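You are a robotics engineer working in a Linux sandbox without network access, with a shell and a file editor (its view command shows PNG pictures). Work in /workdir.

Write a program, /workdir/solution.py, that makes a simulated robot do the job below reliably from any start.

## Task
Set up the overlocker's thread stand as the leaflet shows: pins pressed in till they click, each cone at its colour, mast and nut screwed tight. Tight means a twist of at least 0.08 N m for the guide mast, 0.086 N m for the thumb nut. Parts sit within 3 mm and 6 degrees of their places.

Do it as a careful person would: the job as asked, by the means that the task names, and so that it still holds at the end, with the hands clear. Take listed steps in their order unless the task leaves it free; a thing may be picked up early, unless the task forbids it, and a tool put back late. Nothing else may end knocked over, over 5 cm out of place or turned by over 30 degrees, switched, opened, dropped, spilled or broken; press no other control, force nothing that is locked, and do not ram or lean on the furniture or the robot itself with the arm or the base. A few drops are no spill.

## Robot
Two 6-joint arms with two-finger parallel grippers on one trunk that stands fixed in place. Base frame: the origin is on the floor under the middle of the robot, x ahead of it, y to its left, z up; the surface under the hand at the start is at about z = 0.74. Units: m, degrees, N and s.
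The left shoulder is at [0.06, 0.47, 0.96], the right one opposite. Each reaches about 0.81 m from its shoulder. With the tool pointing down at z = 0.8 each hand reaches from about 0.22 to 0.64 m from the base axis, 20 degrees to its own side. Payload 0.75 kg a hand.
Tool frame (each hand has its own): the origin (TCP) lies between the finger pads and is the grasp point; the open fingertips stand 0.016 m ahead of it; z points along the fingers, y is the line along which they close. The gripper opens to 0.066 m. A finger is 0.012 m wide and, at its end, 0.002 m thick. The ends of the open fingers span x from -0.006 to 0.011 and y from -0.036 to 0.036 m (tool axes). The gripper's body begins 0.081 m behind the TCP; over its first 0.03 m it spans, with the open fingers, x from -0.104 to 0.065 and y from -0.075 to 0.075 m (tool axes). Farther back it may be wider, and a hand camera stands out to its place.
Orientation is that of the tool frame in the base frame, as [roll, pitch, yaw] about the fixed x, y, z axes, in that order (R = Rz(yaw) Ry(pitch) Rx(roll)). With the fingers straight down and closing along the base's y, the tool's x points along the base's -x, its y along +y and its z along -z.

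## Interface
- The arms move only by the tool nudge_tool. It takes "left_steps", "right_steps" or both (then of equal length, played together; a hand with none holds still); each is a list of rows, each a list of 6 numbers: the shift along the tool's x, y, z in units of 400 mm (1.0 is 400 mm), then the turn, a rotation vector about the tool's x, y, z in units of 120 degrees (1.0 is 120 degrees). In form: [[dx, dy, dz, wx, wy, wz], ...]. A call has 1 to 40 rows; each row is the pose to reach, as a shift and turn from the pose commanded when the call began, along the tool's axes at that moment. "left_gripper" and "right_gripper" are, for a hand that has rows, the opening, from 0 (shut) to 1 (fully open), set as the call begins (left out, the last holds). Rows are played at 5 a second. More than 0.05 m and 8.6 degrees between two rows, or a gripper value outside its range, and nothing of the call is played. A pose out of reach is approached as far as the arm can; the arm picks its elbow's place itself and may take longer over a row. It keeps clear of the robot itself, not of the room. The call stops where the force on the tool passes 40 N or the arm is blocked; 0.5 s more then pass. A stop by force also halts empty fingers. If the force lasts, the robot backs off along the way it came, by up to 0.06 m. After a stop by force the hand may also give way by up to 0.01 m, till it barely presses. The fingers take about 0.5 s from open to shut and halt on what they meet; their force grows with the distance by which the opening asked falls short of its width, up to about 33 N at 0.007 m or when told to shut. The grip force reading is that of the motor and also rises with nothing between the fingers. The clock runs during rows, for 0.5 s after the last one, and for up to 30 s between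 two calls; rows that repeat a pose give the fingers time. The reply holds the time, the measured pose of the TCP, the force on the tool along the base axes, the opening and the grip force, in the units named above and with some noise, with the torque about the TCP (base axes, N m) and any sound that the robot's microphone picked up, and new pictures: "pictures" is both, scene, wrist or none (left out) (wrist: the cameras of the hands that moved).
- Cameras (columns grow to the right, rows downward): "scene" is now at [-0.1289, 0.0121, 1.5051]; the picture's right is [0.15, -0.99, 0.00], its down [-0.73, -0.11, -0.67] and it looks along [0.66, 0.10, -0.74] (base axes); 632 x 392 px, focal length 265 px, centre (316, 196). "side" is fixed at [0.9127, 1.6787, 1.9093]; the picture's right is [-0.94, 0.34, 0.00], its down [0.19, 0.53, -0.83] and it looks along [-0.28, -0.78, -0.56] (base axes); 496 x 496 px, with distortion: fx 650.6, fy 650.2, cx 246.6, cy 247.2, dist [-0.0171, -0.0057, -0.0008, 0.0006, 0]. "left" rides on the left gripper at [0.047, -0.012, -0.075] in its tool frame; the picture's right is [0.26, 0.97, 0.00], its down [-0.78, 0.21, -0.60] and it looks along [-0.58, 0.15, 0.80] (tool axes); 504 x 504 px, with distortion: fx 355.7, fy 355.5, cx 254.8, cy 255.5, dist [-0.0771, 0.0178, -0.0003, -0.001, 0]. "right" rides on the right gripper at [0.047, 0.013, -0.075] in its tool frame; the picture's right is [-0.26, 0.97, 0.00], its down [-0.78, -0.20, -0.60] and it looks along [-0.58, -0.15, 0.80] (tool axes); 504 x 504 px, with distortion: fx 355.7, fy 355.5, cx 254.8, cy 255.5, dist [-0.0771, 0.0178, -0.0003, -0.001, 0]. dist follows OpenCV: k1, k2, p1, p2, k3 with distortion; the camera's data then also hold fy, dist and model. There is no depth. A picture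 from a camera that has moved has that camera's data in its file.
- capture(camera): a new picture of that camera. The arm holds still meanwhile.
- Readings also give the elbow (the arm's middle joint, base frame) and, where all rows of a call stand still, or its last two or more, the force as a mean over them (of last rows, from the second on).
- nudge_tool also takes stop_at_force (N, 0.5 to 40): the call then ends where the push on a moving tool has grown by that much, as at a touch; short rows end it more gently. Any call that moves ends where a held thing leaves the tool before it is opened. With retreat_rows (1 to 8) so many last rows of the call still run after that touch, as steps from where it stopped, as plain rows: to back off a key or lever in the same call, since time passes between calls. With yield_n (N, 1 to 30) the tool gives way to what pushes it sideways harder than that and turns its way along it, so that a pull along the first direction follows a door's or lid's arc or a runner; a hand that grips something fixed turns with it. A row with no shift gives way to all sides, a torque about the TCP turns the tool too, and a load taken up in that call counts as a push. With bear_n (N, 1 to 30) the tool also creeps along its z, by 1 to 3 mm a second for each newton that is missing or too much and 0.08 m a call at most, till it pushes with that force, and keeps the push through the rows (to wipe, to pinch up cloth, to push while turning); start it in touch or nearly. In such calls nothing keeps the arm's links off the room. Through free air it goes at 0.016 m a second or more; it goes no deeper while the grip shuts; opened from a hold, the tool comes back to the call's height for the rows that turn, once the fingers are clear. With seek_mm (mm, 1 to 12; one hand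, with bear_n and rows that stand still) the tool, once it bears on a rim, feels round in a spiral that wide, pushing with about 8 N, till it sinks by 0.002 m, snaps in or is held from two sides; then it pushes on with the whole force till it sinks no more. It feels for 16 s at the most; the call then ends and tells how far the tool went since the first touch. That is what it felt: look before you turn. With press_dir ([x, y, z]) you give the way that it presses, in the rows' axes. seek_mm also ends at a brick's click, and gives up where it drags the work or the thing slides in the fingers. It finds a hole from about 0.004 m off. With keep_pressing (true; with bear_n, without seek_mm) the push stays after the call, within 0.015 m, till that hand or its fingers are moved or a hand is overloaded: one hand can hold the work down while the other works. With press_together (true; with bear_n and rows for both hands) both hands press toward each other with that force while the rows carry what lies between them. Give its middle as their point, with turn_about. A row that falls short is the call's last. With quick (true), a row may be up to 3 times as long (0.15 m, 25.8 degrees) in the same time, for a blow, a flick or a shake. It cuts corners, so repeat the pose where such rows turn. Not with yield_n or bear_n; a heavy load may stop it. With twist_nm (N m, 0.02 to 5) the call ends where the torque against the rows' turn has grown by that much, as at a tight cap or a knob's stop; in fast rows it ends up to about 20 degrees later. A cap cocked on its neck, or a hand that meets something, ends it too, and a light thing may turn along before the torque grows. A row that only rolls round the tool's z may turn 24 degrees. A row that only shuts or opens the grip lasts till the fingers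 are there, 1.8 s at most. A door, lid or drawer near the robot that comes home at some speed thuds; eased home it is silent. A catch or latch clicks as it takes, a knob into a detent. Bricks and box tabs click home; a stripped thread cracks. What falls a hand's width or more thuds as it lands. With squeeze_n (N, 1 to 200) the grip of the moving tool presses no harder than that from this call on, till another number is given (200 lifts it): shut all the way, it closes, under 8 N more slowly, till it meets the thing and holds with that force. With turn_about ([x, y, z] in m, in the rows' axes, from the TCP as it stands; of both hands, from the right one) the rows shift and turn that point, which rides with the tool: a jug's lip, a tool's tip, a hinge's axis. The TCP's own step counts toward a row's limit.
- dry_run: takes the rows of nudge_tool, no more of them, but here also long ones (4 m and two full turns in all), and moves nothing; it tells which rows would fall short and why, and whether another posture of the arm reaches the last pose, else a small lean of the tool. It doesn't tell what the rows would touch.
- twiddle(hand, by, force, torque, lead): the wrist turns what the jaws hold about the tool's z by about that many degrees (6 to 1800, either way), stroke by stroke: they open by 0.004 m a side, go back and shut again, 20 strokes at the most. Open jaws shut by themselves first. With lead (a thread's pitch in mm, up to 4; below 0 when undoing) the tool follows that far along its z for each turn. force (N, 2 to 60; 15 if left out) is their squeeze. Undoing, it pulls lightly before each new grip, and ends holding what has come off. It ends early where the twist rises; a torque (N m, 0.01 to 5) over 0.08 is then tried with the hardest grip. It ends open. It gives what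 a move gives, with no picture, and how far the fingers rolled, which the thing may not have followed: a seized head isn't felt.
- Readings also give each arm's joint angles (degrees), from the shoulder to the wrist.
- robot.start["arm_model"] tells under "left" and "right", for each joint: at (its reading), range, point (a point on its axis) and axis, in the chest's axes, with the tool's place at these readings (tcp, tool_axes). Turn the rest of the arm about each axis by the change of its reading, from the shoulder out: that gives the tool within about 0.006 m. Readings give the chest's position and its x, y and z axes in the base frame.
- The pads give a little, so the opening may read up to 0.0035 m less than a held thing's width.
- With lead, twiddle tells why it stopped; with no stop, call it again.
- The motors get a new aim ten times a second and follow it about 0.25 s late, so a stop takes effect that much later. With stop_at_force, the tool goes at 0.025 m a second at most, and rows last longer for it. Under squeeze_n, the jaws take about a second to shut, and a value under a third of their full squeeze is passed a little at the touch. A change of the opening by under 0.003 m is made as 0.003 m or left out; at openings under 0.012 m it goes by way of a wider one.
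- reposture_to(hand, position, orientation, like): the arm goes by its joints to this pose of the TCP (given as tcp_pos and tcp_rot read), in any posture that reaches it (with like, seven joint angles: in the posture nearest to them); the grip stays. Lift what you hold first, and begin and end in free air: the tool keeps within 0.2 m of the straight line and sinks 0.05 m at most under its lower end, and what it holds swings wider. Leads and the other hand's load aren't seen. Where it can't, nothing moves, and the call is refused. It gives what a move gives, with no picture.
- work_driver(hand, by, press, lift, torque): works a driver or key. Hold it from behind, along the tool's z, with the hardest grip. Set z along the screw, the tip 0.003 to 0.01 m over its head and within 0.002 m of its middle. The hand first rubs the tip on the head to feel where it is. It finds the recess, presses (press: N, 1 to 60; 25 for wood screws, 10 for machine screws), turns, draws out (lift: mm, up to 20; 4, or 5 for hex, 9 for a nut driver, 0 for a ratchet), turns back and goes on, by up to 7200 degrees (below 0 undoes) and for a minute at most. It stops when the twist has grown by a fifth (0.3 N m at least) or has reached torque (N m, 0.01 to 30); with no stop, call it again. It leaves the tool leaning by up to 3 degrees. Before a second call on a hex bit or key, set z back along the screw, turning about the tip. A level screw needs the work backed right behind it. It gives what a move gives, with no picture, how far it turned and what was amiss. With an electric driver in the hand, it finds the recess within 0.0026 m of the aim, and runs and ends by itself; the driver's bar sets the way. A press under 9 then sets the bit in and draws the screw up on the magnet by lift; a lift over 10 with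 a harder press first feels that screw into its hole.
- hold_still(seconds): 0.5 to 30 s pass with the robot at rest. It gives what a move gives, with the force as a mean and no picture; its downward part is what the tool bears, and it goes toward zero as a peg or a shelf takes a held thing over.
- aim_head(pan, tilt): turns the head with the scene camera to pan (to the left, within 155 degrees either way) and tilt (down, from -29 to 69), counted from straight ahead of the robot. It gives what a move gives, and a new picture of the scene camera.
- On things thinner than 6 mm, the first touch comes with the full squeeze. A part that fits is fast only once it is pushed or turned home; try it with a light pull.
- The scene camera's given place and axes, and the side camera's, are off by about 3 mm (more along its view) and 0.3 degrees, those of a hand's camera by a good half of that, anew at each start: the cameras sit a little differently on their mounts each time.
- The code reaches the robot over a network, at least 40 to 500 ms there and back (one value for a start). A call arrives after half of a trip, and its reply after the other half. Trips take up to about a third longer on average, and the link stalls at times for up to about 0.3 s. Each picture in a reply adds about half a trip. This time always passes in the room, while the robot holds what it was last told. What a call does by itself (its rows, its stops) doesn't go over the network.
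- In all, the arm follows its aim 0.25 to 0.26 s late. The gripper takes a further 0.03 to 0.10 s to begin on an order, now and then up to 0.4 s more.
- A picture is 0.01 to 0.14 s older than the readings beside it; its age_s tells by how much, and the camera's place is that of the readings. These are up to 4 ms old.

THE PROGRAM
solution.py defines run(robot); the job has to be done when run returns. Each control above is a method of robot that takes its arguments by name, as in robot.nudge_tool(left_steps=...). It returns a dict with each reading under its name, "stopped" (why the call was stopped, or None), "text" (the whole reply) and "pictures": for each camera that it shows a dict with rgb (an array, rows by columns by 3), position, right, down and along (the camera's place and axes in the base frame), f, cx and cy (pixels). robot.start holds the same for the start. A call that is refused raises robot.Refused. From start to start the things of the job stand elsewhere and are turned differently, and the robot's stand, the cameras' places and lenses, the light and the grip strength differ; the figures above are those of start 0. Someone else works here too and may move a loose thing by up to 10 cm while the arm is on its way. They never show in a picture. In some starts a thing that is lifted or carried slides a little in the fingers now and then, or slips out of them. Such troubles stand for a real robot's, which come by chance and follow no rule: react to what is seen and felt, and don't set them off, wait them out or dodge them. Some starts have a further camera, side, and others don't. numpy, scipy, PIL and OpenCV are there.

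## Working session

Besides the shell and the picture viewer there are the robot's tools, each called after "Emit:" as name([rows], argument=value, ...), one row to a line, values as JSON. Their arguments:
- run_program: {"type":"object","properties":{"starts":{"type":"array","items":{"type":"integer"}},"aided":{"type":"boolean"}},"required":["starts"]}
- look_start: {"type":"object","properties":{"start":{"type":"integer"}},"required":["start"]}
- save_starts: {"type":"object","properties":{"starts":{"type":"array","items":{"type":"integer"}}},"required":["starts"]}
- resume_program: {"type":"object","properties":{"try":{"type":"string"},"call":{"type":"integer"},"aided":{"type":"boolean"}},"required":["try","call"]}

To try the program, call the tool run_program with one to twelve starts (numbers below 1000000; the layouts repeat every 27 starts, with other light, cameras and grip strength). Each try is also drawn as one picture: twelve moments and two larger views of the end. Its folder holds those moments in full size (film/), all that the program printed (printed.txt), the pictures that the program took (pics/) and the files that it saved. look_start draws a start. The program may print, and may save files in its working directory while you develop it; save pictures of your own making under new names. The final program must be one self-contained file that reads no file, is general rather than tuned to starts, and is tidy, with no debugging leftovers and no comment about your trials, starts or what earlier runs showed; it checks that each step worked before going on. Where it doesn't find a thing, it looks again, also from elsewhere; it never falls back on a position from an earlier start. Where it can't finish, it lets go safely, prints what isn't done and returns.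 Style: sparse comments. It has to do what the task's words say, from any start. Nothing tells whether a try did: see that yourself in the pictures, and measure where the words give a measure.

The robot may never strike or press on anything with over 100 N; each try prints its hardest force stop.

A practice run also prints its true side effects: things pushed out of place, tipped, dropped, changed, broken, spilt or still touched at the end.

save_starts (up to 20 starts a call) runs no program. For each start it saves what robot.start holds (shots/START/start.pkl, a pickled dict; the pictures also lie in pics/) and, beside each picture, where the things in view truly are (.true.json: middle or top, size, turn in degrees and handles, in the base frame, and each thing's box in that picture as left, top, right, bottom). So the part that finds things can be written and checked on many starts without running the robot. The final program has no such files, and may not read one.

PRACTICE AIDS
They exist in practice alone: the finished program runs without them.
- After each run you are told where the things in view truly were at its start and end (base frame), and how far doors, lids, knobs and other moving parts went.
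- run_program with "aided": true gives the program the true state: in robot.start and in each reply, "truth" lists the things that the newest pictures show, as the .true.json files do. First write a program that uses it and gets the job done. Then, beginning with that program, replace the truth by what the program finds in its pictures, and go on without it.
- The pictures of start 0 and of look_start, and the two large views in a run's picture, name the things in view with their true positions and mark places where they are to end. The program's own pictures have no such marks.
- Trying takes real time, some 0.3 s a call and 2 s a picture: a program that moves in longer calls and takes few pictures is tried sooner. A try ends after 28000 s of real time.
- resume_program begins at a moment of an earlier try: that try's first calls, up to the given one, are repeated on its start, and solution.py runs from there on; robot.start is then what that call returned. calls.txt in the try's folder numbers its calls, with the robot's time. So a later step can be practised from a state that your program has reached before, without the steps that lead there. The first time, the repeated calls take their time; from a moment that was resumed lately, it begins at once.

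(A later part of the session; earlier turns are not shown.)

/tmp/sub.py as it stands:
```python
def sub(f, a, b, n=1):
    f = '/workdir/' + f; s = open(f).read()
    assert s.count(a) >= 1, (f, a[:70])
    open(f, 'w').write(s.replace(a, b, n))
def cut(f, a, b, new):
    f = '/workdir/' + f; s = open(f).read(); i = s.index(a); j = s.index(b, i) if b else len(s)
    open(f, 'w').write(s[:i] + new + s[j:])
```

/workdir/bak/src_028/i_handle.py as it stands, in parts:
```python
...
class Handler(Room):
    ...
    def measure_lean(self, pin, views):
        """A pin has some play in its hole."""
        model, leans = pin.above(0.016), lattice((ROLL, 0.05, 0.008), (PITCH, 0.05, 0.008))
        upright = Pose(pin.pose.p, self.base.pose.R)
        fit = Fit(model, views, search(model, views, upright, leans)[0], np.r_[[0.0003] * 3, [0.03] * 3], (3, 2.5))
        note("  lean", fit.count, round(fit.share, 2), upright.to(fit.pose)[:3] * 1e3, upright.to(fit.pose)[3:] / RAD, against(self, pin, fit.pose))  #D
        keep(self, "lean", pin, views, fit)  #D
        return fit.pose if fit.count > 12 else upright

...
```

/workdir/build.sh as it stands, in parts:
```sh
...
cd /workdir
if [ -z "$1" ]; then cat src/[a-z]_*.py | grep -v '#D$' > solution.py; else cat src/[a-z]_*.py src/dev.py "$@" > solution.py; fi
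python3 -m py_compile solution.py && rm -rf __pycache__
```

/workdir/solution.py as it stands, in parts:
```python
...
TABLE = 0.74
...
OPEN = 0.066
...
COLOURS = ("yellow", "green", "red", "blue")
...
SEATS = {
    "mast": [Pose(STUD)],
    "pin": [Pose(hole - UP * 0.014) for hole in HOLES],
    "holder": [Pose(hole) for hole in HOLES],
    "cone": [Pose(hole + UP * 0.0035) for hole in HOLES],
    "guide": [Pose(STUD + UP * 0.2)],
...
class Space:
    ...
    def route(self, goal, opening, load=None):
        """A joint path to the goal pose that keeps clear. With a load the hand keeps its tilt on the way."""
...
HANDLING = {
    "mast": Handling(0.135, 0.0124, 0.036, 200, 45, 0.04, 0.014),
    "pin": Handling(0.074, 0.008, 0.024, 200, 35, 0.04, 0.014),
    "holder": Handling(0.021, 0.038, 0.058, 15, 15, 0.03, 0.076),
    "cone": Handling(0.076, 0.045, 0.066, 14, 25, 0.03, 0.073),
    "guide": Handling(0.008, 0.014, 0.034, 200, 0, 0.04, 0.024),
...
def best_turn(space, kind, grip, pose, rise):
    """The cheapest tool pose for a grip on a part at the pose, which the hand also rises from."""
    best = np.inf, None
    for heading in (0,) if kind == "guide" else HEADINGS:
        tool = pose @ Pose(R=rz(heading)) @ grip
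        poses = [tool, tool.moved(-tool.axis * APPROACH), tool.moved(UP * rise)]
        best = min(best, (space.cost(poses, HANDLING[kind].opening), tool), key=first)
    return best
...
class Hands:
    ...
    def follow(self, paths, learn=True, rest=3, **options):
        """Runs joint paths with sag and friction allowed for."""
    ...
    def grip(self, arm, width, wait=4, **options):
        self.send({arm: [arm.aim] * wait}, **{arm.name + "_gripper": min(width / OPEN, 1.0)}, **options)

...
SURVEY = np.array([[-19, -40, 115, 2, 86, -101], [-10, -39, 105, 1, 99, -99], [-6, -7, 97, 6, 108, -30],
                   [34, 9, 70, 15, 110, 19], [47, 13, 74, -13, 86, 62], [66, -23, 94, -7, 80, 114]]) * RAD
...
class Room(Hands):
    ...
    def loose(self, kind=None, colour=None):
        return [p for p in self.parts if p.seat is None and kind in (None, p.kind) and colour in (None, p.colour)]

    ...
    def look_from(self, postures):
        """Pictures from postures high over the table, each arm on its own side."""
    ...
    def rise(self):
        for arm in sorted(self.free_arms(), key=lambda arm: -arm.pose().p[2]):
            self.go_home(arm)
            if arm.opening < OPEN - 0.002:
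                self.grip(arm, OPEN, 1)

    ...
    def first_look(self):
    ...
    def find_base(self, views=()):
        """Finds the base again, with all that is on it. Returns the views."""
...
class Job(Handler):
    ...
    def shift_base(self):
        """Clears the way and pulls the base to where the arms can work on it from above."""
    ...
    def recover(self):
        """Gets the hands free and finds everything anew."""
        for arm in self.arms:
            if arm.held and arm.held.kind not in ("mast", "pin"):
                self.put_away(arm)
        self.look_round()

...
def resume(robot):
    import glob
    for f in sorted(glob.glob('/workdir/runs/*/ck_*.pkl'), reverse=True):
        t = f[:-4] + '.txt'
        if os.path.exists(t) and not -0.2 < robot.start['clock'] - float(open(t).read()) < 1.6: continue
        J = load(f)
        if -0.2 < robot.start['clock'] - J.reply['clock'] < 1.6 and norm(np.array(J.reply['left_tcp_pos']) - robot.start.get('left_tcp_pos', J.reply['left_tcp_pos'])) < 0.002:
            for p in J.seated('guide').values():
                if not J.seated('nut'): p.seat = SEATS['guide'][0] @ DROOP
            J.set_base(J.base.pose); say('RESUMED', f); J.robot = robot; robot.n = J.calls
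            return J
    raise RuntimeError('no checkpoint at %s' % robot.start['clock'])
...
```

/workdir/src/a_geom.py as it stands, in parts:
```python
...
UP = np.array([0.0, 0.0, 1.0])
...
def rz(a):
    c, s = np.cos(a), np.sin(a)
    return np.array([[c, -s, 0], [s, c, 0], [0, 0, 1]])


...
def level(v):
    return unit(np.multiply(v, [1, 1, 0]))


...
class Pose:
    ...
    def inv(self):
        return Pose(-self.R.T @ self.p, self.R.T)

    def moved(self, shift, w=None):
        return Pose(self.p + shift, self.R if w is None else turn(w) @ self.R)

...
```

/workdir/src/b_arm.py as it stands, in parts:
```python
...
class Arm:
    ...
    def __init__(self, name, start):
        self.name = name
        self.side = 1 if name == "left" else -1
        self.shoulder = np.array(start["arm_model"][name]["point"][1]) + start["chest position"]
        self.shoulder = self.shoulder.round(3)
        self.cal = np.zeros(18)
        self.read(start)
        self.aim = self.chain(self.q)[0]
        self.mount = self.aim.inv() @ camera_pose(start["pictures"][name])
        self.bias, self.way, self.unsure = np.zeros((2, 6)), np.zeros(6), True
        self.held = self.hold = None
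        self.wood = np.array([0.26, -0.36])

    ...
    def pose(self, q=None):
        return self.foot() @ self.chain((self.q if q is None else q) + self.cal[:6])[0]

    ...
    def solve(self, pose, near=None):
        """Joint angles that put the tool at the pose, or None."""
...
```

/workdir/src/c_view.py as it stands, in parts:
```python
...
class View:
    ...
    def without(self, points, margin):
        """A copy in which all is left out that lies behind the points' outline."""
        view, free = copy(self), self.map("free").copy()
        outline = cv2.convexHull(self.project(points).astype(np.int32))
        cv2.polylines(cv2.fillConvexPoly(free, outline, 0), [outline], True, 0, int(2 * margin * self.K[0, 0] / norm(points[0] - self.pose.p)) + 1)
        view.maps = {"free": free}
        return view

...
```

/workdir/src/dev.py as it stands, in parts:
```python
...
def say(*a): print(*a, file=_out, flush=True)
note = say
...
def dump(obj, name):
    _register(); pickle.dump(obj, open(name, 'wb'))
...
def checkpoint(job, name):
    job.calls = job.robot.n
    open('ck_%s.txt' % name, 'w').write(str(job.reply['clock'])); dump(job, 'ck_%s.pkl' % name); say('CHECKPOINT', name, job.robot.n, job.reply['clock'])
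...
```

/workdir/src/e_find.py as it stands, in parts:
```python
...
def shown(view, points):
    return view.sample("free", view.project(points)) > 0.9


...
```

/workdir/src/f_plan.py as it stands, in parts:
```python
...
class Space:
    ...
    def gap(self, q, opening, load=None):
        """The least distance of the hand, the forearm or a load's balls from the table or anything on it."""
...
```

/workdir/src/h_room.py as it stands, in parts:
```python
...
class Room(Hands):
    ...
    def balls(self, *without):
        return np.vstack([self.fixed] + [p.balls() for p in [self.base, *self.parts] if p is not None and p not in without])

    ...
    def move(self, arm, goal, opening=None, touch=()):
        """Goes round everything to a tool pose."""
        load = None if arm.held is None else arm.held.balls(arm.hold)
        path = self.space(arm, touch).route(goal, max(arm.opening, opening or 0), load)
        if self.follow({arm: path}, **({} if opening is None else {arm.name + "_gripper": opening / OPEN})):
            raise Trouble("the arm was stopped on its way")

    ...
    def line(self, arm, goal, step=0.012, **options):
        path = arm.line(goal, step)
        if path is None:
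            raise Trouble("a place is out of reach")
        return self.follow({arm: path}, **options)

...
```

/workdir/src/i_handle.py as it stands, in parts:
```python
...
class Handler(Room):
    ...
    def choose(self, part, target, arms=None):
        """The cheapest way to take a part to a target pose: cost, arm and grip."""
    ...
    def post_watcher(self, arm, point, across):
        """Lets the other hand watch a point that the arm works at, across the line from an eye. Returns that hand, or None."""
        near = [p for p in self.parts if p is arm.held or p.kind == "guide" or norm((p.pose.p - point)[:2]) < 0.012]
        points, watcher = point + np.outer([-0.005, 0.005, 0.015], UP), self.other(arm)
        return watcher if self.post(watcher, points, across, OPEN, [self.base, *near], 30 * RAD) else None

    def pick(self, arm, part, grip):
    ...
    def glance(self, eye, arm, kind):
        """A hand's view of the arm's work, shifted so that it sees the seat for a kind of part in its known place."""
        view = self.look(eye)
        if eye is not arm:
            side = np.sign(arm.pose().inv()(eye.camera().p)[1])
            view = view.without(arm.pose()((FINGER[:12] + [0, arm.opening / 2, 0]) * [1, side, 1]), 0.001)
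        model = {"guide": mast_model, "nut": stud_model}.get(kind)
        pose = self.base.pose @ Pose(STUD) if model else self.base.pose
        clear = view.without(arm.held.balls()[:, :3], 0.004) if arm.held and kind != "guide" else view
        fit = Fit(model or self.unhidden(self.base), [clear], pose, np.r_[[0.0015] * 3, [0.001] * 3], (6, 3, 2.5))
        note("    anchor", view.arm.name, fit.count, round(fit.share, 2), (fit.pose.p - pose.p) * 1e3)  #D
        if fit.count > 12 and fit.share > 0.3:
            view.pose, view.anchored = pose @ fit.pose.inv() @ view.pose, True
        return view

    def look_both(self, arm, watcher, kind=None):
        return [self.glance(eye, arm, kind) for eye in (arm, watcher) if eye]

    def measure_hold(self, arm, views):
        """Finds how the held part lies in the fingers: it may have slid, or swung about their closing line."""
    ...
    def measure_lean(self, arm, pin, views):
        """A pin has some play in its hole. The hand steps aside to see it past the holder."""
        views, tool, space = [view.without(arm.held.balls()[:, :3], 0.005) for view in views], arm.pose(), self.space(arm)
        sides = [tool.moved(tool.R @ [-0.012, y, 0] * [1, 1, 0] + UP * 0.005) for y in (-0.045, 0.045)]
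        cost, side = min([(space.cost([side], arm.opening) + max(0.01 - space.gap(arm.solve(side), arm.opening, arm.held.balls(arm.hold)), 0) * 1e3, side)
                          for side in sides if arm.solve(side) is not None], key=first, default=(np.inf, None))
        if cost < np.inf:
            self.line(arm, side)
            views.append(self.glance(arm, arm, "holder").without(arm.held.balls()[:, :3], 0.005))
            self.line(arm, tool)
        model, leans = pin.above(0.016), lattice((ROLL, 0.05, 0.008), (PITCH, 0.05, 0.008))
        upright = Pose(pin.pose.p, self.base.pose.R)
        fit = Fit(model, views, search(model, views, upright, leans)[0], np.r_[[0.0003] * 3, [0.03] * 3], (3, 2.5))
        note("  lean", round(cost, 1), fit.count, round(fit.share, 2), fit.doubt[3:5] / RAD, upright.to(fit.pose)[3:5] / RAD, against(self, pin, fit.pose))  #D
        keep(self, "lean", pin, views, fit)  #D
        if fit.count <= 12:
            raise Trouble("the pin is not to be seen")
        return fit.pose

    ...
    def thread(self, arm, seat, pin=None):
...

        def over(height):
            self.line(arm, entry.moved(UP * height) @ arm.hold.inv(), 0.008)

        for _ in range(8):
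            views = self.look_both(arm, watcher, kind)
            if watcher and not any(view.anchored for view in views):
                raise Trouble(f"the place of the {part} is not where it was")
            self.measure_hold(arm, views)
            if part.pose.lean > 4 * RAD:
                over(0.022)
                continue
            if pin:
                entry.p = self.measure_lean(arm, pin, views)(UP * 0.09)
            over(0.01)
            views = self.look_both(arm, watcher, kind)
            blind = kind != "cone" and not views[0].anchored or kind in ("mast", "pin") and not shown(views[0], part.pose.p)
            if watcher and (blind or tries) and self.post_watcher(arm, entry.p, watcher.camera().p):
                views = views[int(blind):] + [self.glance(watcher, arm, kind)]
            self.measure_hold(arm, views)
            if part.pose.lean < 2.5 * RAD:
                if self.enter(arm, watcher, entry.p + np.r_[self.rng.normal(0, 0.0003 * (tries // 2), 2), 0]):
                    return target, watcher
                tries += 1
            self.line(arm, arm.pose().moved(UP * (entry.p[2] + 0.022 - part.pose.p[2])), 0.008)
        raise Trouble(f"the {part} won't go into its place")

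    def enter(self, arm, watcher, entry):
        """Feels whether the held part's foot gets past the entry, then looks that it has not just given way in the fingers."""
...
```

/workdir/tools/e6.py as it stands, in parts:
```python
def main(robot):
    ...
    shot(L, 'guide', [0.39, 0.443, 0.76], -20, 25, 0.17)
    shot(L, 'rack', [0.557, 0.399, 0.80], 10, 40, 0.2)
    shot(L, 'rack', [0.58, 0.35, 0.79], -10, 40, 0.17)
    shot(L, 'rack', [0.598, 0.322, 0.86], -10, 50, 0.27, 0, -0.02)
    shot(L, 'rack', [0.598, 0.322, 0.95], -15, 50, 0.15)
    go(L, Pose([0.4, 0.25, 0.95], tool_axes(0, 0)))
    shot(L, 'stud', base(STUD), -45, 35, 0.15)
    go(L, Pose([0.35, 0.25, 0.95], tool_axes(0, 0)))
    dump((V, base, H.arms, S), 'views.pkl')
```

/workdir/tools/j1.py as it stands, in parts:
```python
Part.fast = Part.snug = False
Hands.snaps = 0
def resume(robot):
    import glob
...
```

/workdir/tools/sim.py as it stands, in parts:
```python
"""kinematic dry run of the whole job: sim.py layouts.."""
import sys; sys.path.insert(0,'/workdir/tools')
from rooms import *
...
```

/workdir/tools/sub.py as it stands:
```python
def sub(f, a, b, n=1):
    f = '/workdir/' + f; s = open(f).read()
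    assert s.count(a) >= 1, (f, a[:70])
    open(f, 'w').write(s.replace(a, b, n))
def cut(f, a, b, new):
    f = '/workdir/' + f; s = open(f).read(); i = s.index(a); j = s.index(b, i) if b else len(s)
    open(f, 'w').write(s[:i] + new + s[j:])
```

```bash
cd /workdir && cat > /tmp/p3.py <<'E'
import sys; sys.path.insert(0,'/workdir/tools')
from sub import *
sub('src/b_arm.py','self.held = self.hold = None','self.held = self.hold = self.drift = None')
sub('src/h_room.py','''        load = None if arm.held is None else arm.held.balls(arm.hold)
''','''        load, arm.drift = None if arm.held is None else arm.held.balls(arm.hold), None
''')
sub('src/i_handle.py','''            view.pose, view.anchored = pose @ fit.pose.inv() @ view.pose, True
        return view
''','''            eye.drift = pose @ fit.pose.inv()
        if eye.drift:
            view.pose, view.anchored = eye.drift @ view.pose, True
        return view

    def peek(self, arm):
        """The hand steps aside to see past the part that it holds. Returns the views that it gets."""
        tool, space, load = arm.pose(), self.space(arm), arm.held.balls(arm.hold)
        sides = [tool.moved(tool.R @ [-0.012, y, 0] * [1, 1, 0] + UP * 0.005) for y in (-0.045, 0.045)]
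        cost, side = min([(space.cost([side], arm.opening) + max(0.01 - space.gap(arm.solve(side), arm.opening, load), 0) * 1e3, side)
                          for side in sides if arm.solve(side) is not None], key=first, default=(np.inf, None))
        note("  peek", round(cost, 1))  #D
        if cost > 20:
            return []
        self.line(arm, side)
        view = self.glance(arm, arm, arm.held.kind).without(arm.held.balls()[:, :3], 0.005)
        self.line(arm, tool)
        return [view]
''')
cut('src/i_handle.py','''        """A pin has some play in its hole.''','        model, leans = pin.above','''        """A pin has some play in its hole."""
        views = [view.without(arm.held.balls()[:, :3], 0.005) for view in views] + self.peek(arm)
''')
sub('src/i_handle.py','note("  lean", round(cost, 1), ','note("  lean", ')
cut('src/i_handle.py','            if pin:\n','            self.measure_hold(arm, views)\n            if part.pose.lean < 2.5','''            if pin:
                entry.p = self.measure_lean(arm, pin, views)(UP * 0.09)
            elif kind == "guide" and not views[0].anchored:
                self.peek(arm)
            over(0.01)
            views = self.look_both(arm, watcher, kind)
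            blind = kind == "mast" or kind == "pin" and not shown(views[0], part.pose.p)
            if watcher and (blind or tries) and self.post_watcher(arm, entry.p, views[1].pose.p):
                views.append(self.glance(watcher, arm, kind))
                if blind and level(views[1].pose.p - entry.p) @ level(views[2].pose.p - entry.p) < 0.8:
                    del views[0]
''')
sub('src/i_handle.py','''                if self.enter(arm, watcher, entry.p + np.r_[self.rng.normal(0, 0.0003 * (tries // 2), 2), 0]):
''','''                if self.enter(arm, watcher, entry.p + level(entry.p - views[-1].pose.p) @ rz(2.4 * tries) * min(max(tries - 1, 0), 1.3) * 0.001):
''')
sub('src/dev.py','Hands.snaps = 0','Hands.snaps = 0\nArm.drift = None')
E
python /tmp/p3.py; sed -n '/def thread/,/def lower/p' src/i_handle.py; grep -h "  lean" runs/042_start*/out.txt | awk '{print $2,$3,$4}' | tr '\n' ';'
```

```text
    def thread(self, arm, seat, pin=None):
        """Lowers the held part into or over its place, far enough to be guided by it.

        Returns the seat's pose and the hand that has watched."""
        part, kind, how = arm.held, arm.held.kind, HANDLING[arm.held.kind]
        target = self.bring(arm, self.base.pose @ seat, how.drop + 0.022)
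        entry, tries = target.moved(UP * how.drop), 0
        watcher = self.post_watcher(arm, entry.p, arm.camera().p)

        def over(height):
            self.line(arm, entry.moved(UP * height) @ arm.hold.inv(), 0.008)

        for _ in range(8):
            views = self.look_both(arm, watcher, kind)
            if watcher and not any(view.anchored for view in views):
                raise Trouble(f"the place of the {part} is not where it was")
            self.measure_hold(arm, views)
            if part.pose.lean > 4 * RAD:
                over(0.022)
                continue
            if pin:
                entry.p = self.measure_lean(arm, pin, views)(UP * 0.09)
            elif kind == "guide" and not views[0].anchored:
                self.peek(arm)
            over(0.01)
            views = self.look_both(arm, watcher, kind)
            blind = kind == "mast" or kind == "pin" and not shown(views[0], part.pose.p)
            if watcher and (blind or tries) and self.post_watcher(arm, entry.p, views[1].pose.p):
                views.append(self.glance(watcher, arm, kind))
                if blind and level(views[1].pose.p - entry.p) @ level(views[2].pose.p - entry.p) < 0.8:
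                    del views[0]
            self.measure_hold(arm, views)
            if part.pose.lean < 2.5 * RAD:
                if self.enter(arm, watcher, entry.p + level(entry.p - views[-1].pose.p) @ rz(2.4 * tries) * min(max(tries - 1, 0), 1.3) * 0.001):
                    return target, watcher
                tries += 1
            self.line(arm, arm.pose().moved(UP * (entry.p[2] + 0.022 - part.pose.p[2])), 0.008)
        raise Trouble(f"the {part} won't go into its place")

    def enter(self, arm, watcher, entry):
        """Feels whether the held part's foot gets past the entry, then looks that it has not just given way in the fingers."""
        part = arm.held
        depth = self.creep(arm, arm.hold.p, entry, -UP, 0.004)
        note("  try", (part.pose.p - entry) * 1e3, arm.force)  #D
        if not 0.0027 < depth < 0.009:
            return False
        if part.kind in ("pin", "cone"):
            return True
        self.shift(arm, UP * (depth - min(HANDLING[part.kind].drop - 0.005, 0.009)), 3)
        self.measure_hold(arm, self.look_both(arm, watcher, part.kind))
        note("  in", (part.pose.p - entry) * 1e3, arm.force)  #D
        return entry[2] - part.pose.p[2] > 0.0035

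    def lower(self, arm, target):
0.0 49 0.71;0.5 69 0.83;0.5 69 0.82;0.0 43 0.64;0.9 51 0.72;inf 37 0.9;10.4 43 0.77;0.6 38 0.78;0.0 64 0.78;0.4 52 0.91;5.0 63 0.82;0.1 63 0.72;0.7 46 0.7;0.4 65 0.86;0.4 62 0.82;15.8 66 0.82;5.8 63 0.81;0.7 48 0.59;0.6 46 0.55;1.5 46 0.55;1.1 47 0.58;0.3 65 0.86;7.6 77 0.8;1.7 45 0.78;0.4 59 0.77;0.3 65 0.84;17.4 57 0.7;0.7 47 0.77;0.0 54 0.72;0.5 61 0.88;0.0 55 0.75;0.6 47 0.64;0.9 51 0.72;0.1 52 0.76;1.0 75 0.77;0.8 55 0.77;0.0 62 0.81;Traceback (most recent call last):
  File "/tmp/p3.py", line 47, in <module>
    sub('src/dev.py','Hands.snaps = 0','Hands.snaps = 0\nArm.drift = None')
    ~~~^^^^^^^^^^^^^^^^^^^^^^^^^^^^^^^^^^^^^^^^^^^^^^^^^^^^^^^^^^^^^^^^^^^^
  File "/workdir/tools/sub.py", line 3, in sub
    assert s.count(a) >= 1, (f, a[:70])
           ^^^^^^^^^^^^^^^
AssertionError: ('/workdir/src/dev.py', 'Hands.snaps = 0')
```

```bash
cd /workdir && python - <<'E'
import sys; sys.path.insert(0,'/workdir/tools')
from sub import *
sub('src/i_handle.py','''                if self.enter(arm, watcher, entry.p + level(entry.p - views[-1].pose.p) @ rz(2.4 * tries) * min(max(tries - 1, 0), 1.3) * 0.001):
''','''                if self.enter(arm, watcher, entry.p + rz(2.4 * tries) @ [0.0013 * (tries > 1), 0, 0]):
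''')
E
echo "Arm.drift = None" >> src/dev.py; cat build.sh; grep -n "def resume" src/dev.py tools/*.py | head -3
cat > tools/e50.py <<'E'
def drop(J, part, k):
    seat = SEATS[part.kind][COLOURS.index(part.colour) if part.colour else k % len(SEATS[part.kind])]
    target = J.base.pose @ seat
    cost, arm, grip = J.choose(part, target)
    if cost > 12: return say('skip', part)
    J.pick(arm, part, grip)
    tool = best_turn(J.space(arm, alone=True), part.kind, arm.hold.inv(), target, HANDLING[part.kind].drop + 0.022)[1]
    path = J.space(arm).route(tool.moved(UP * (HANDLING[part.kind].drop + 0.022)), arm.opening, part.balls(arm.hold))
    n = min(int(J.rng.integers(3, 10)), len(path) - 3)
    J.follow({arm: path[:n]}, rest=0)
    say('DROP', part, n, len(path), part.pose.p, arm.pose().p)
    arm.held = None; J.parts.remove(part)
    J.follow({arm: path[n:n + 3]}, **{arm.name + '_gripper': min(1, (arm.opening + 0.015) / OPEN)})
    J.line(arm, arm.pose().moved(UP * 0.03))
def main(robot):
    J = Job(robot); J.rng = np.random.default_rng(int(robot.start['left_tcp_pos'][0] * 1e4))
    J.first_look(); checkpoint(J, 'look')
    for _ in range(3):
        try: J.shift_base(); break
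        except Trouble as t: say('TROUBLE', t); J.recover()
    checkpoint(J, 'shift')
    for kind, n in (('mast', 1), ('pin', 2), ('holder', 2), ('cone', 2), ('nut', 1), ('guide', 1)):
        for k in range(n):
            try:
                parts = J.loose(kind); drop(J, parts[int(J.rng.integers(len(parts)))], k)
            except Trouble as t:
                say('TROUBLE', kind, t)
                for a in J.arms:
                    if a.held: J.parts.remove(a.held); a.held = None; J.grip(a, OPEN)
    J.rise(); T = {}
    look = J.look
    def lk(arm):
        v = look(arm)
        for t in robot.truth: T[(t['name'], tuple(np.round(t['centre'], 2)))] = t
        return v
    J.look = lk
    views = J.find_base(J.look_from({arm: SURVEY for arm in J.arms})); del J.look
    dump((views, list(T.values())), 'views.pkl'); checkpoint(J, 'drop')
    say('LIE', [(t['name'][-5:], t['tilt'], round(t['centre'][2] - TABLE, 3)) for t in T.values() if t['tilt'] > 10])
E
./build.sh tools/e50.py; grep -c . solution.py; grep -n "^def checkpoint" solution.py
```

```text
#!/bin/bash
# no args: final (lines ending in #D stripped); args: dev build with experiment files
cd /workdir
if [ -z "$1" ]; then cat src/[a-z]_*.py | grep -v '#D$' > solution.py; else cat src/[a-z]_*.py src/dev.py "$@" > solution.py; fi
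python3 -m py_compile solution.py && rm -rf __pycache__
tools/j1.py:3:def resume(robot):
1779
2040:def checkpoint(job, name):
```

```bash
cd /workdir && wc -l src/* && ls tools
```

```text
   122 src/a_geom.py
   199 src/b_arm.py
   217 src/c_view.py
   141 src/d_parts.py
    73 src/dev.py
   167 src/e_find.py
   182 src/f_plan.py
    97 src/g_hands.py
   280 src/h_room.py
   285 src/i_handle.py
   284 src/j_job.py
  2047 total
calib1.py
calib2.py
cam.py
e10.py
e11.py
e12.py
e13.py
e14.py
e15.py
e16.py
e17.py
e18.py
e19.py
e2.py
e3.py
e30.py
e4.py
e40.py
e41.py
e42.py
e43.py
e5.py
e50.py
e6.py
e7.py
e8.py
e9.py
ecommon.py
exp_base.py
fit0.py
inhand.py
j1.py
j2.py
kin.py
kv.py
lay.py
mont.py
off.py
rooms.py
sag.py
showv.py
sim.py
simall.sh
stiff.py
sub.py
tab.py
```

```bash
cd /workdir && cat src/a_geom.py src/b_arm.py
```

```text
"""Sets up an overlocker's thread stand in the leaflet's order, with two arms and their hand cameras."""
from collections import Counter, namedtuple
from copy import copy
from functools import partial
from itertools import product

import cv2
import numpy as np
from scipy.spatial import ConvexHull
from scipy.spatial.transform import Rotation

TABLE = 0.74
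UP = np.array([0.0, 0.0, 1.0])
RAD = np.pi / 180


class Trouble(Exception):
    """A step did not work."""


# ---------------------------------------------------------------- geometry

def rx(a):
    c, s = np.cos(a), np.sin(a)
    return np.array([[1, 0, 0], [0, c, -s], [0, s, c]])


def ry(a):
    c, s = np.cos(a), np.sin(a)
    return np.array([[c, 0, s], [0, 1, 0], [-s, 0, c]])


def rz(a):
    c, s = np.cos(a), np.sin(a)
    return np.array([[c, -s, 0], [s, c, 0], [0, 0, 1]])


def turn(w):
    return cv2.Rodrigues(np.asarray(w, float))[0]


def turn_of(R):
    return Rotation.from_matrix(R).as_rotvec()


def cross(a, b):
    a, b = np.asarray(a), np.asarray(b)
    return a[..., [1, 2, 0]] * b[..., [2, 0, 1]] - a[..., [2, 0, 1]] * b[..., [1, 2, 0]]


def norm(v):
    return np.linalg.norm(v, axis=-1)


def unit(v):
    v = np.asarray(v, float)
    return v / (norm(v)[..., None] + 1e-12)


def level(v):
    return unit(np.multiply(v, [1, 1, 0]))


def first(option):
    return option[0]


def wrap(a):
    return (a + np.pi) % (2 * np.pi) - np.pi


class Pose:
    def __init__(self, p=(0, 0, 0), R=None):
        self.p = np.array(p, float)
        self.R = np.eye(3) if R is None else R

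    def __matmul__(self, other):
        return Pose(self.p + self.R @ other.p, self.R @ other.R)

    def __call__(self, points):
        return np.asarray(points, float) @ self.R.T + self.p

    def inv(self):
        return Pose(-self.R.T @ self.p, self.R.T)

    def moved(self, shift, w=None):
        return Pose(self.p + shift, self.R if w is None else turn(w) @ self.R)

    def to(self, other):
        """Shift and turn, in the outer axes, that lead to the other pose."""
        return np.r_[other.p - self.p, turn_of(other.R @ self.R.T)]

    def toward(self, other, share):
        d = self.to(other) * share
        return self.moved(d[:3], d[3:])

    @property
    def axis(self):
        return self.R[:, 2]

    @property
    def yaw(self):
        return np.arctan2(self.R[1, 0], self.R[0, 0])

    @property
    def lean(self):
        return np.arccos(np.clip(self.R[2, 2], -1, 1))


def placed(pose, balls):
    return np.c_[pose(balls[:, :3]), balls[:, 3]]


def flat(x, y, yaw=0.0, z=TABLE):
    return Pose((x, y, z), rz(yaw))


def tool_axes(heading, tilt, roll=0.0):
    """Fingers down, raised by tilt toward the heading; at roll 0 the camera is on the lower side."""
    return rz(heading) @ ry(-tilt) @ np.diag([-1.0, 1.0, -1.0]) @ rz(roll)


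# ---------------------------------------------------------------- arms

UPPER_ARM = np.array([0.05955, 0.0, 0.3])
FOREARM = 0.3
WRIST = 0.2
FLANGE = np.array([[0.0, 0, 1], [0, 1, 0], [-1, 0, 0]])
JOINT_LOW = np.array([-120, -70, 24, -150, -95, -170]) * RAD
JOINT_HIGH = np.array([120, 68, 160, 150, 118, 170]) * RAD
OPEN = 0.066
PAD = np.array([0.004, 0.0, 0.0135])
# Corners of a finger, with y counted from its tip; then the hand's body as boxes.
FINGER = np.array([(x, y, z) for z, xs, ys in ((0.016, (-0.001, 0.009), (0, 0.002)), (-0.03, (-0.022, 0.02), (0.005, 0.02)),
                                               (-0.042, (-0.029, 0.028), (0.006, 0.026)), (-0.075, (-0.029, 0.028), (0.006, 0.03)))
                   for x in xs for y in ys])
BODY = np.array([[(-0.024, -0.075, -0.1), (0.024, 0.075, -0.072)], [(0.02, -0.028, -0.1), (0.066, 0.028, -0.066)],
                 [(-0.116, -0.028, -0.14), (-0.02, 0.028, -0.092)], [(-0.04, -0.032, -0.23), (0.03, 0.032, -0.09)]])
STIFFNESS = np.array([170, 120, 330, 80, 110, 12])
# Each joint's sag and dead band: a fixed part, and a part per metre of the hand's lever.
SAG = np.array([[0, -0.25, 0.29, 0, 0, 0], [0, 3.34, 0.29, 5.6, 3.4, 0]]) * RAD
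FRICTION = np.array([[0.1, 0.28, 0.42, 0.13, 0.23, 0.19], [0, 1.72, 0, 0, 0, 0]]) * RAD
# Calibration of an arm: joint offsets, then shift and turn of the camera, then of the arm's foot.
CAL_SPREAD = np.r_[np.array([0.5, 0.5, 0.6, 1.8, 1.8, 1.8]) * RAD,
                   [0.002] * 3, [0.2 * RAD] * 3, [0.002] * 3, [0.3 * RAD] * 3]


class Arm:
    """Kinematics of one arm. Joint angles are always as read; poses are true ones unless called read."""

    def __init__(self, name, start):
        self.name = name
        self.side = 1 if name == "left" else -1
        self.shoulder = np.array(start["arm_model"][name]["point"][1]) + start["chest position"]
        self.shoulder = self.shoulder.round(3)
        self.cal = np.zeros(18)
        self.read(start)
        self.aim = self.chain(self.q)[0]
        self.mount = self.aim.inv() @ camera_pose(start["pictures"][name])
        self.bias, self.way, self.unsure = np.zeros((2, 6)), np.zeros(6), True
        self.held = self.hold = self.drift = None
        self.wood = np.array([0.26, -0.36])

    def chain(self, q):
        """Nominal tool pose, and the joints' places and axes."""
        s = self.side
        R1 = rz(-s * q[0])
        R2 = R1 @ ry(q[1])
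        R3 = R2 @ ry(q[2] - np.pi / 2)
        R4 = R3 @ rx(-s * q[3])
        R5 = R4 @ ry(q[4])
        R6 = R5 @ rx(-s * q[5])
        elbow = self.shoulder + R2 @ UPPER_ARM
        wrist = elbow + R3[:, 0] * FOREARM
        places = np.array([self.shoulder, self.shoulder, elbow, wrist, wrist, wrist])
        axes = np.array([-s * UP, R1[:, 1], R1[:, 1], -s * R3[:, 0], R4[:, 1], -s * R5[:, 0]])
        return Pose(wrist + R6[:, 0] * WRIST, R6 @ FLANGE), places, axes

    def jacobian(self, q, point):
        _, places, axes = self.chain(q)
        return np.hstack([cross(axes, point - places), axes]).T

    def foot(self):
        return Pose(self.shoulder + self.cal[12:15], turn(self.cal[15:])) @ Pose(-self.shoulder)

    def pose(self, q=None):
        return self.foot() @ self.chain((self.q if q is None else q) + self.cal[:6])[0]

    def lens(self):
        return self.mount.moved(self.cal[6:9], self.cal[9:12])

    def camera(self, q=None):
        return self.pose(q) @ self.lens()

    def camera_jacobian(self, q):
        tool = self.pose(q)
        p = tool(self.lens().p)
        J = np.zeros((6, 18))
        J[:, :6] = self.jacobian(q + self.cal[:6], p)
        J[:3, 6:9] = J[3:, 9:12] = tool.R
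        J[:3, 12:15] = J[3:, 15:] = np.eye(3)
        J[:3, 15:] = cross(np.eye(3), p - self.shoulder).T
        return J

    def solve(self, pose, near=None):
        """Joint angles that put the tool at the pose, or None."""
        pose = self.foot().inv() @ pose
        d = pose.p - pose.axis * WRIST - self.shoulder
        heading, out, far, upper = np.arctan2(d[1], d[0]), np.hypot(d[0], d[1]), norm(d), norm(UPPER_ARM)
        c = (upper ** 2 + far ** 2 - FOREARM ** 2) / (2 * upper * far)
        if c >= 1:
            return None
        q1 = np.pi / 2 - np.arctan2(d[2], out) - np.arccos(c) - np.arctan2(UPPER_ARM[0], UPPER_ARM[2])
        elbow = ry(q1) @ UPPER_ARM
        dip = np.arctan2(elbow[2] - d[2], out - elbow[0])
        M = (rz(heading) @ ry(dip)).T @ pose.R @ FLANGE.T
        q3, q4, q5 = np.arctan2(M[1, 0], -M[2, 0]), np.arccos(np.clip(M[0, 0], -1, 1)), np.arctan2(M[0, 1], M[0, 2])
        s = self.side
        q = np.array([-s * heading, q1, dip + np.pi / 2 - q1, -s * q3, q4, -s * q5]) - self.cal[:6]
        if near is not None:
            q[[3, 5]] = near[[3, 5]] + wrap(q[[3, 5]] - near[[3, 5]])
        return q if (q > JOINT_LOW).all() and (q < JOINT_HIGH).all() else None

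    def read(self, reply):
        """Takes in a reply; the rounded joint angles are sharpened with the tool's pose."""
        n = self.name
        q = np.delete(reply[n + "_joint angles"], 2) * RAD
        told = Pose(reply[n + "_tcp_pos"], Rotation.from_euler("xyz", reply[n + "_tcp_rot"], degrees=True).as_matrix())
        weight = np.r_[[3.5] * 3, [0.8] * 3]
        J = self.jacobian(q, told.p) * weight[:, None]
        self.q = q + np.linalg.solve(J.T @ J + np.eye(6), J.T @ (self.chain(q)[0].to(told) * weight))
        self.opening = reply[n + "_opening"]
        self.force = np.array(reply[n + "_contact_force"])

    def heading(self, point):
        return np.arctan2(point[1] - self.shoulder[1], point[0] - self.shoulder[0])

    def aimed(self, point, heading, tilt, distance, roll=0.0, above=0.0):
        """Tool pose from which the camera sees the point at that distance, just clear of the fingertips."""
        R = tool_axes(heading, tilt, roll)
        sight = unit(np.array([0.0, 0.0, 0.016]) - self.mount.p + [0.03 + above, self.mount.p[1] * 0.6, 0])
        return Pose(point - R @ (self.mount.p + sight * distance), R)

    def line(self, goal, step=0.02, q=None):
        """Joint angles along a straight line to the goal, or None."""
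        q = self.q if q is None else q
        start = self.pose(q)
        d = start.to(goal)
        n = int(max(norm(d[:3]) / step, norm(d[3:]) / (5 * RAD))) + 1
        path = []
        for k in range(1, n + 1):
            nxt = self.solve(start.toward(goal, k / n), q)
            if nxt is None or np.abs(nxt - q).max() > 25 * RAD:
                return None
            path.append(q := nxt)
        return path

    def sweep(self, goal, q=None, step=0.035):
        """Joint angles along a straight line in joint space, easing in and out."""
        q = self.q if q is None else q
        places = np.array([self.chain(q + (goal - q) * k / 4)[0].p for k in range(5)])
        n = int(max(norm(np.diff(places, axis=0)).sum() / step, np.abs(goal - q).max() / (6.5 * RAD))) + 1
        if n > 2:
            share = np.cumsum(np.r_[0.5, np.ones(n - 1), 0.5]) / n
        else:
            share = np.arange(1, n + 1) / n
        return [q + (goal - q) * s for s in share]

    def lag(self, q, way):
        """How far the joints rest from their command, having last moved the given way."""
        load = -self.jacobian(q, self.chain(q)[0]([0, 0, -0.1]))[2]
        sag = SAG[0] + SAG[1] * load + self.bias[0]
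        return sag - way * (FRICTION[0] + FRICTION[1] * np.abs(load) + self.bias[1])

    def give(self, q, force):
        """How far the joints must be led for the tool to push with this force."""
        return force @ self.jacobian(q, self.chain(q)[0].p)[:3] / STIFFNESS

    def lead(self, path):
        """Commands for a path, and which joints it moves."""
        steps = np.diff(np.vstack([self.q, path]), axis=0)
        moved = np.abs(steps).sum(0) > 0.04 * RAD
        commands = []
        for q, step in zip(path, steps):
            self.way = np.where(moved & (np.abs(step) > 1e-5), np.sign(step), self.way)
            commands.append(q - self.lag(q, self.way))
        return commands, moved

    def learn(self, goal, moved):
        """Corrects the lag by where the joints came to rest."""
        miss = np.clip(self.q - goal, -1.5 * RAD, 1.5 * RAD) * moved
        self.bias[0] += miss * (1 if self.unsure else 0.4)
        self.bias[1] = np.clip(self.bias[1] - (0 if self.unsure else 0.1) * miss * self.way, -0.1 * RAD, 0.4 * RAD)
        self.unsure = False

    def lose_aim(self):
        """After a stop the robot takes the measured pose for the commanded one."""
        self.aim, self.unsure = self.chain(self.q)[0], True
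        self.bias[0] = 0

    def rows(self, commands):
        """Rows for nudge_tool, with steps put in where two commands lie too far apart."""
        poses, last = [], self.aim
        for q in commands:
            pose = self.chain(q)[0]
            d = last.to(pose)
            n = int(max(norm(d[:3]) / 0.049, norm(d[3:]) / (8.4 * RAD))) + 1
            poses += [last.toward(pose, k / n) for k in range(1, n + 1)]
            last = pose
        return poses

    def steps(self, poses):
        rows = [self.aim.inv() @ pose for pose in poses]
        return [np.r_[r.p / 0.4, turn_of(r.R) / (120 * RAD)].tolist() for r in rows]


def camera_pose(picture):
    u, _, v = np.linalg.svd(np.array([picture["right"], picture["down"], picture["along"]]).T)
    return Pose(picture["position"], u @ v)
```

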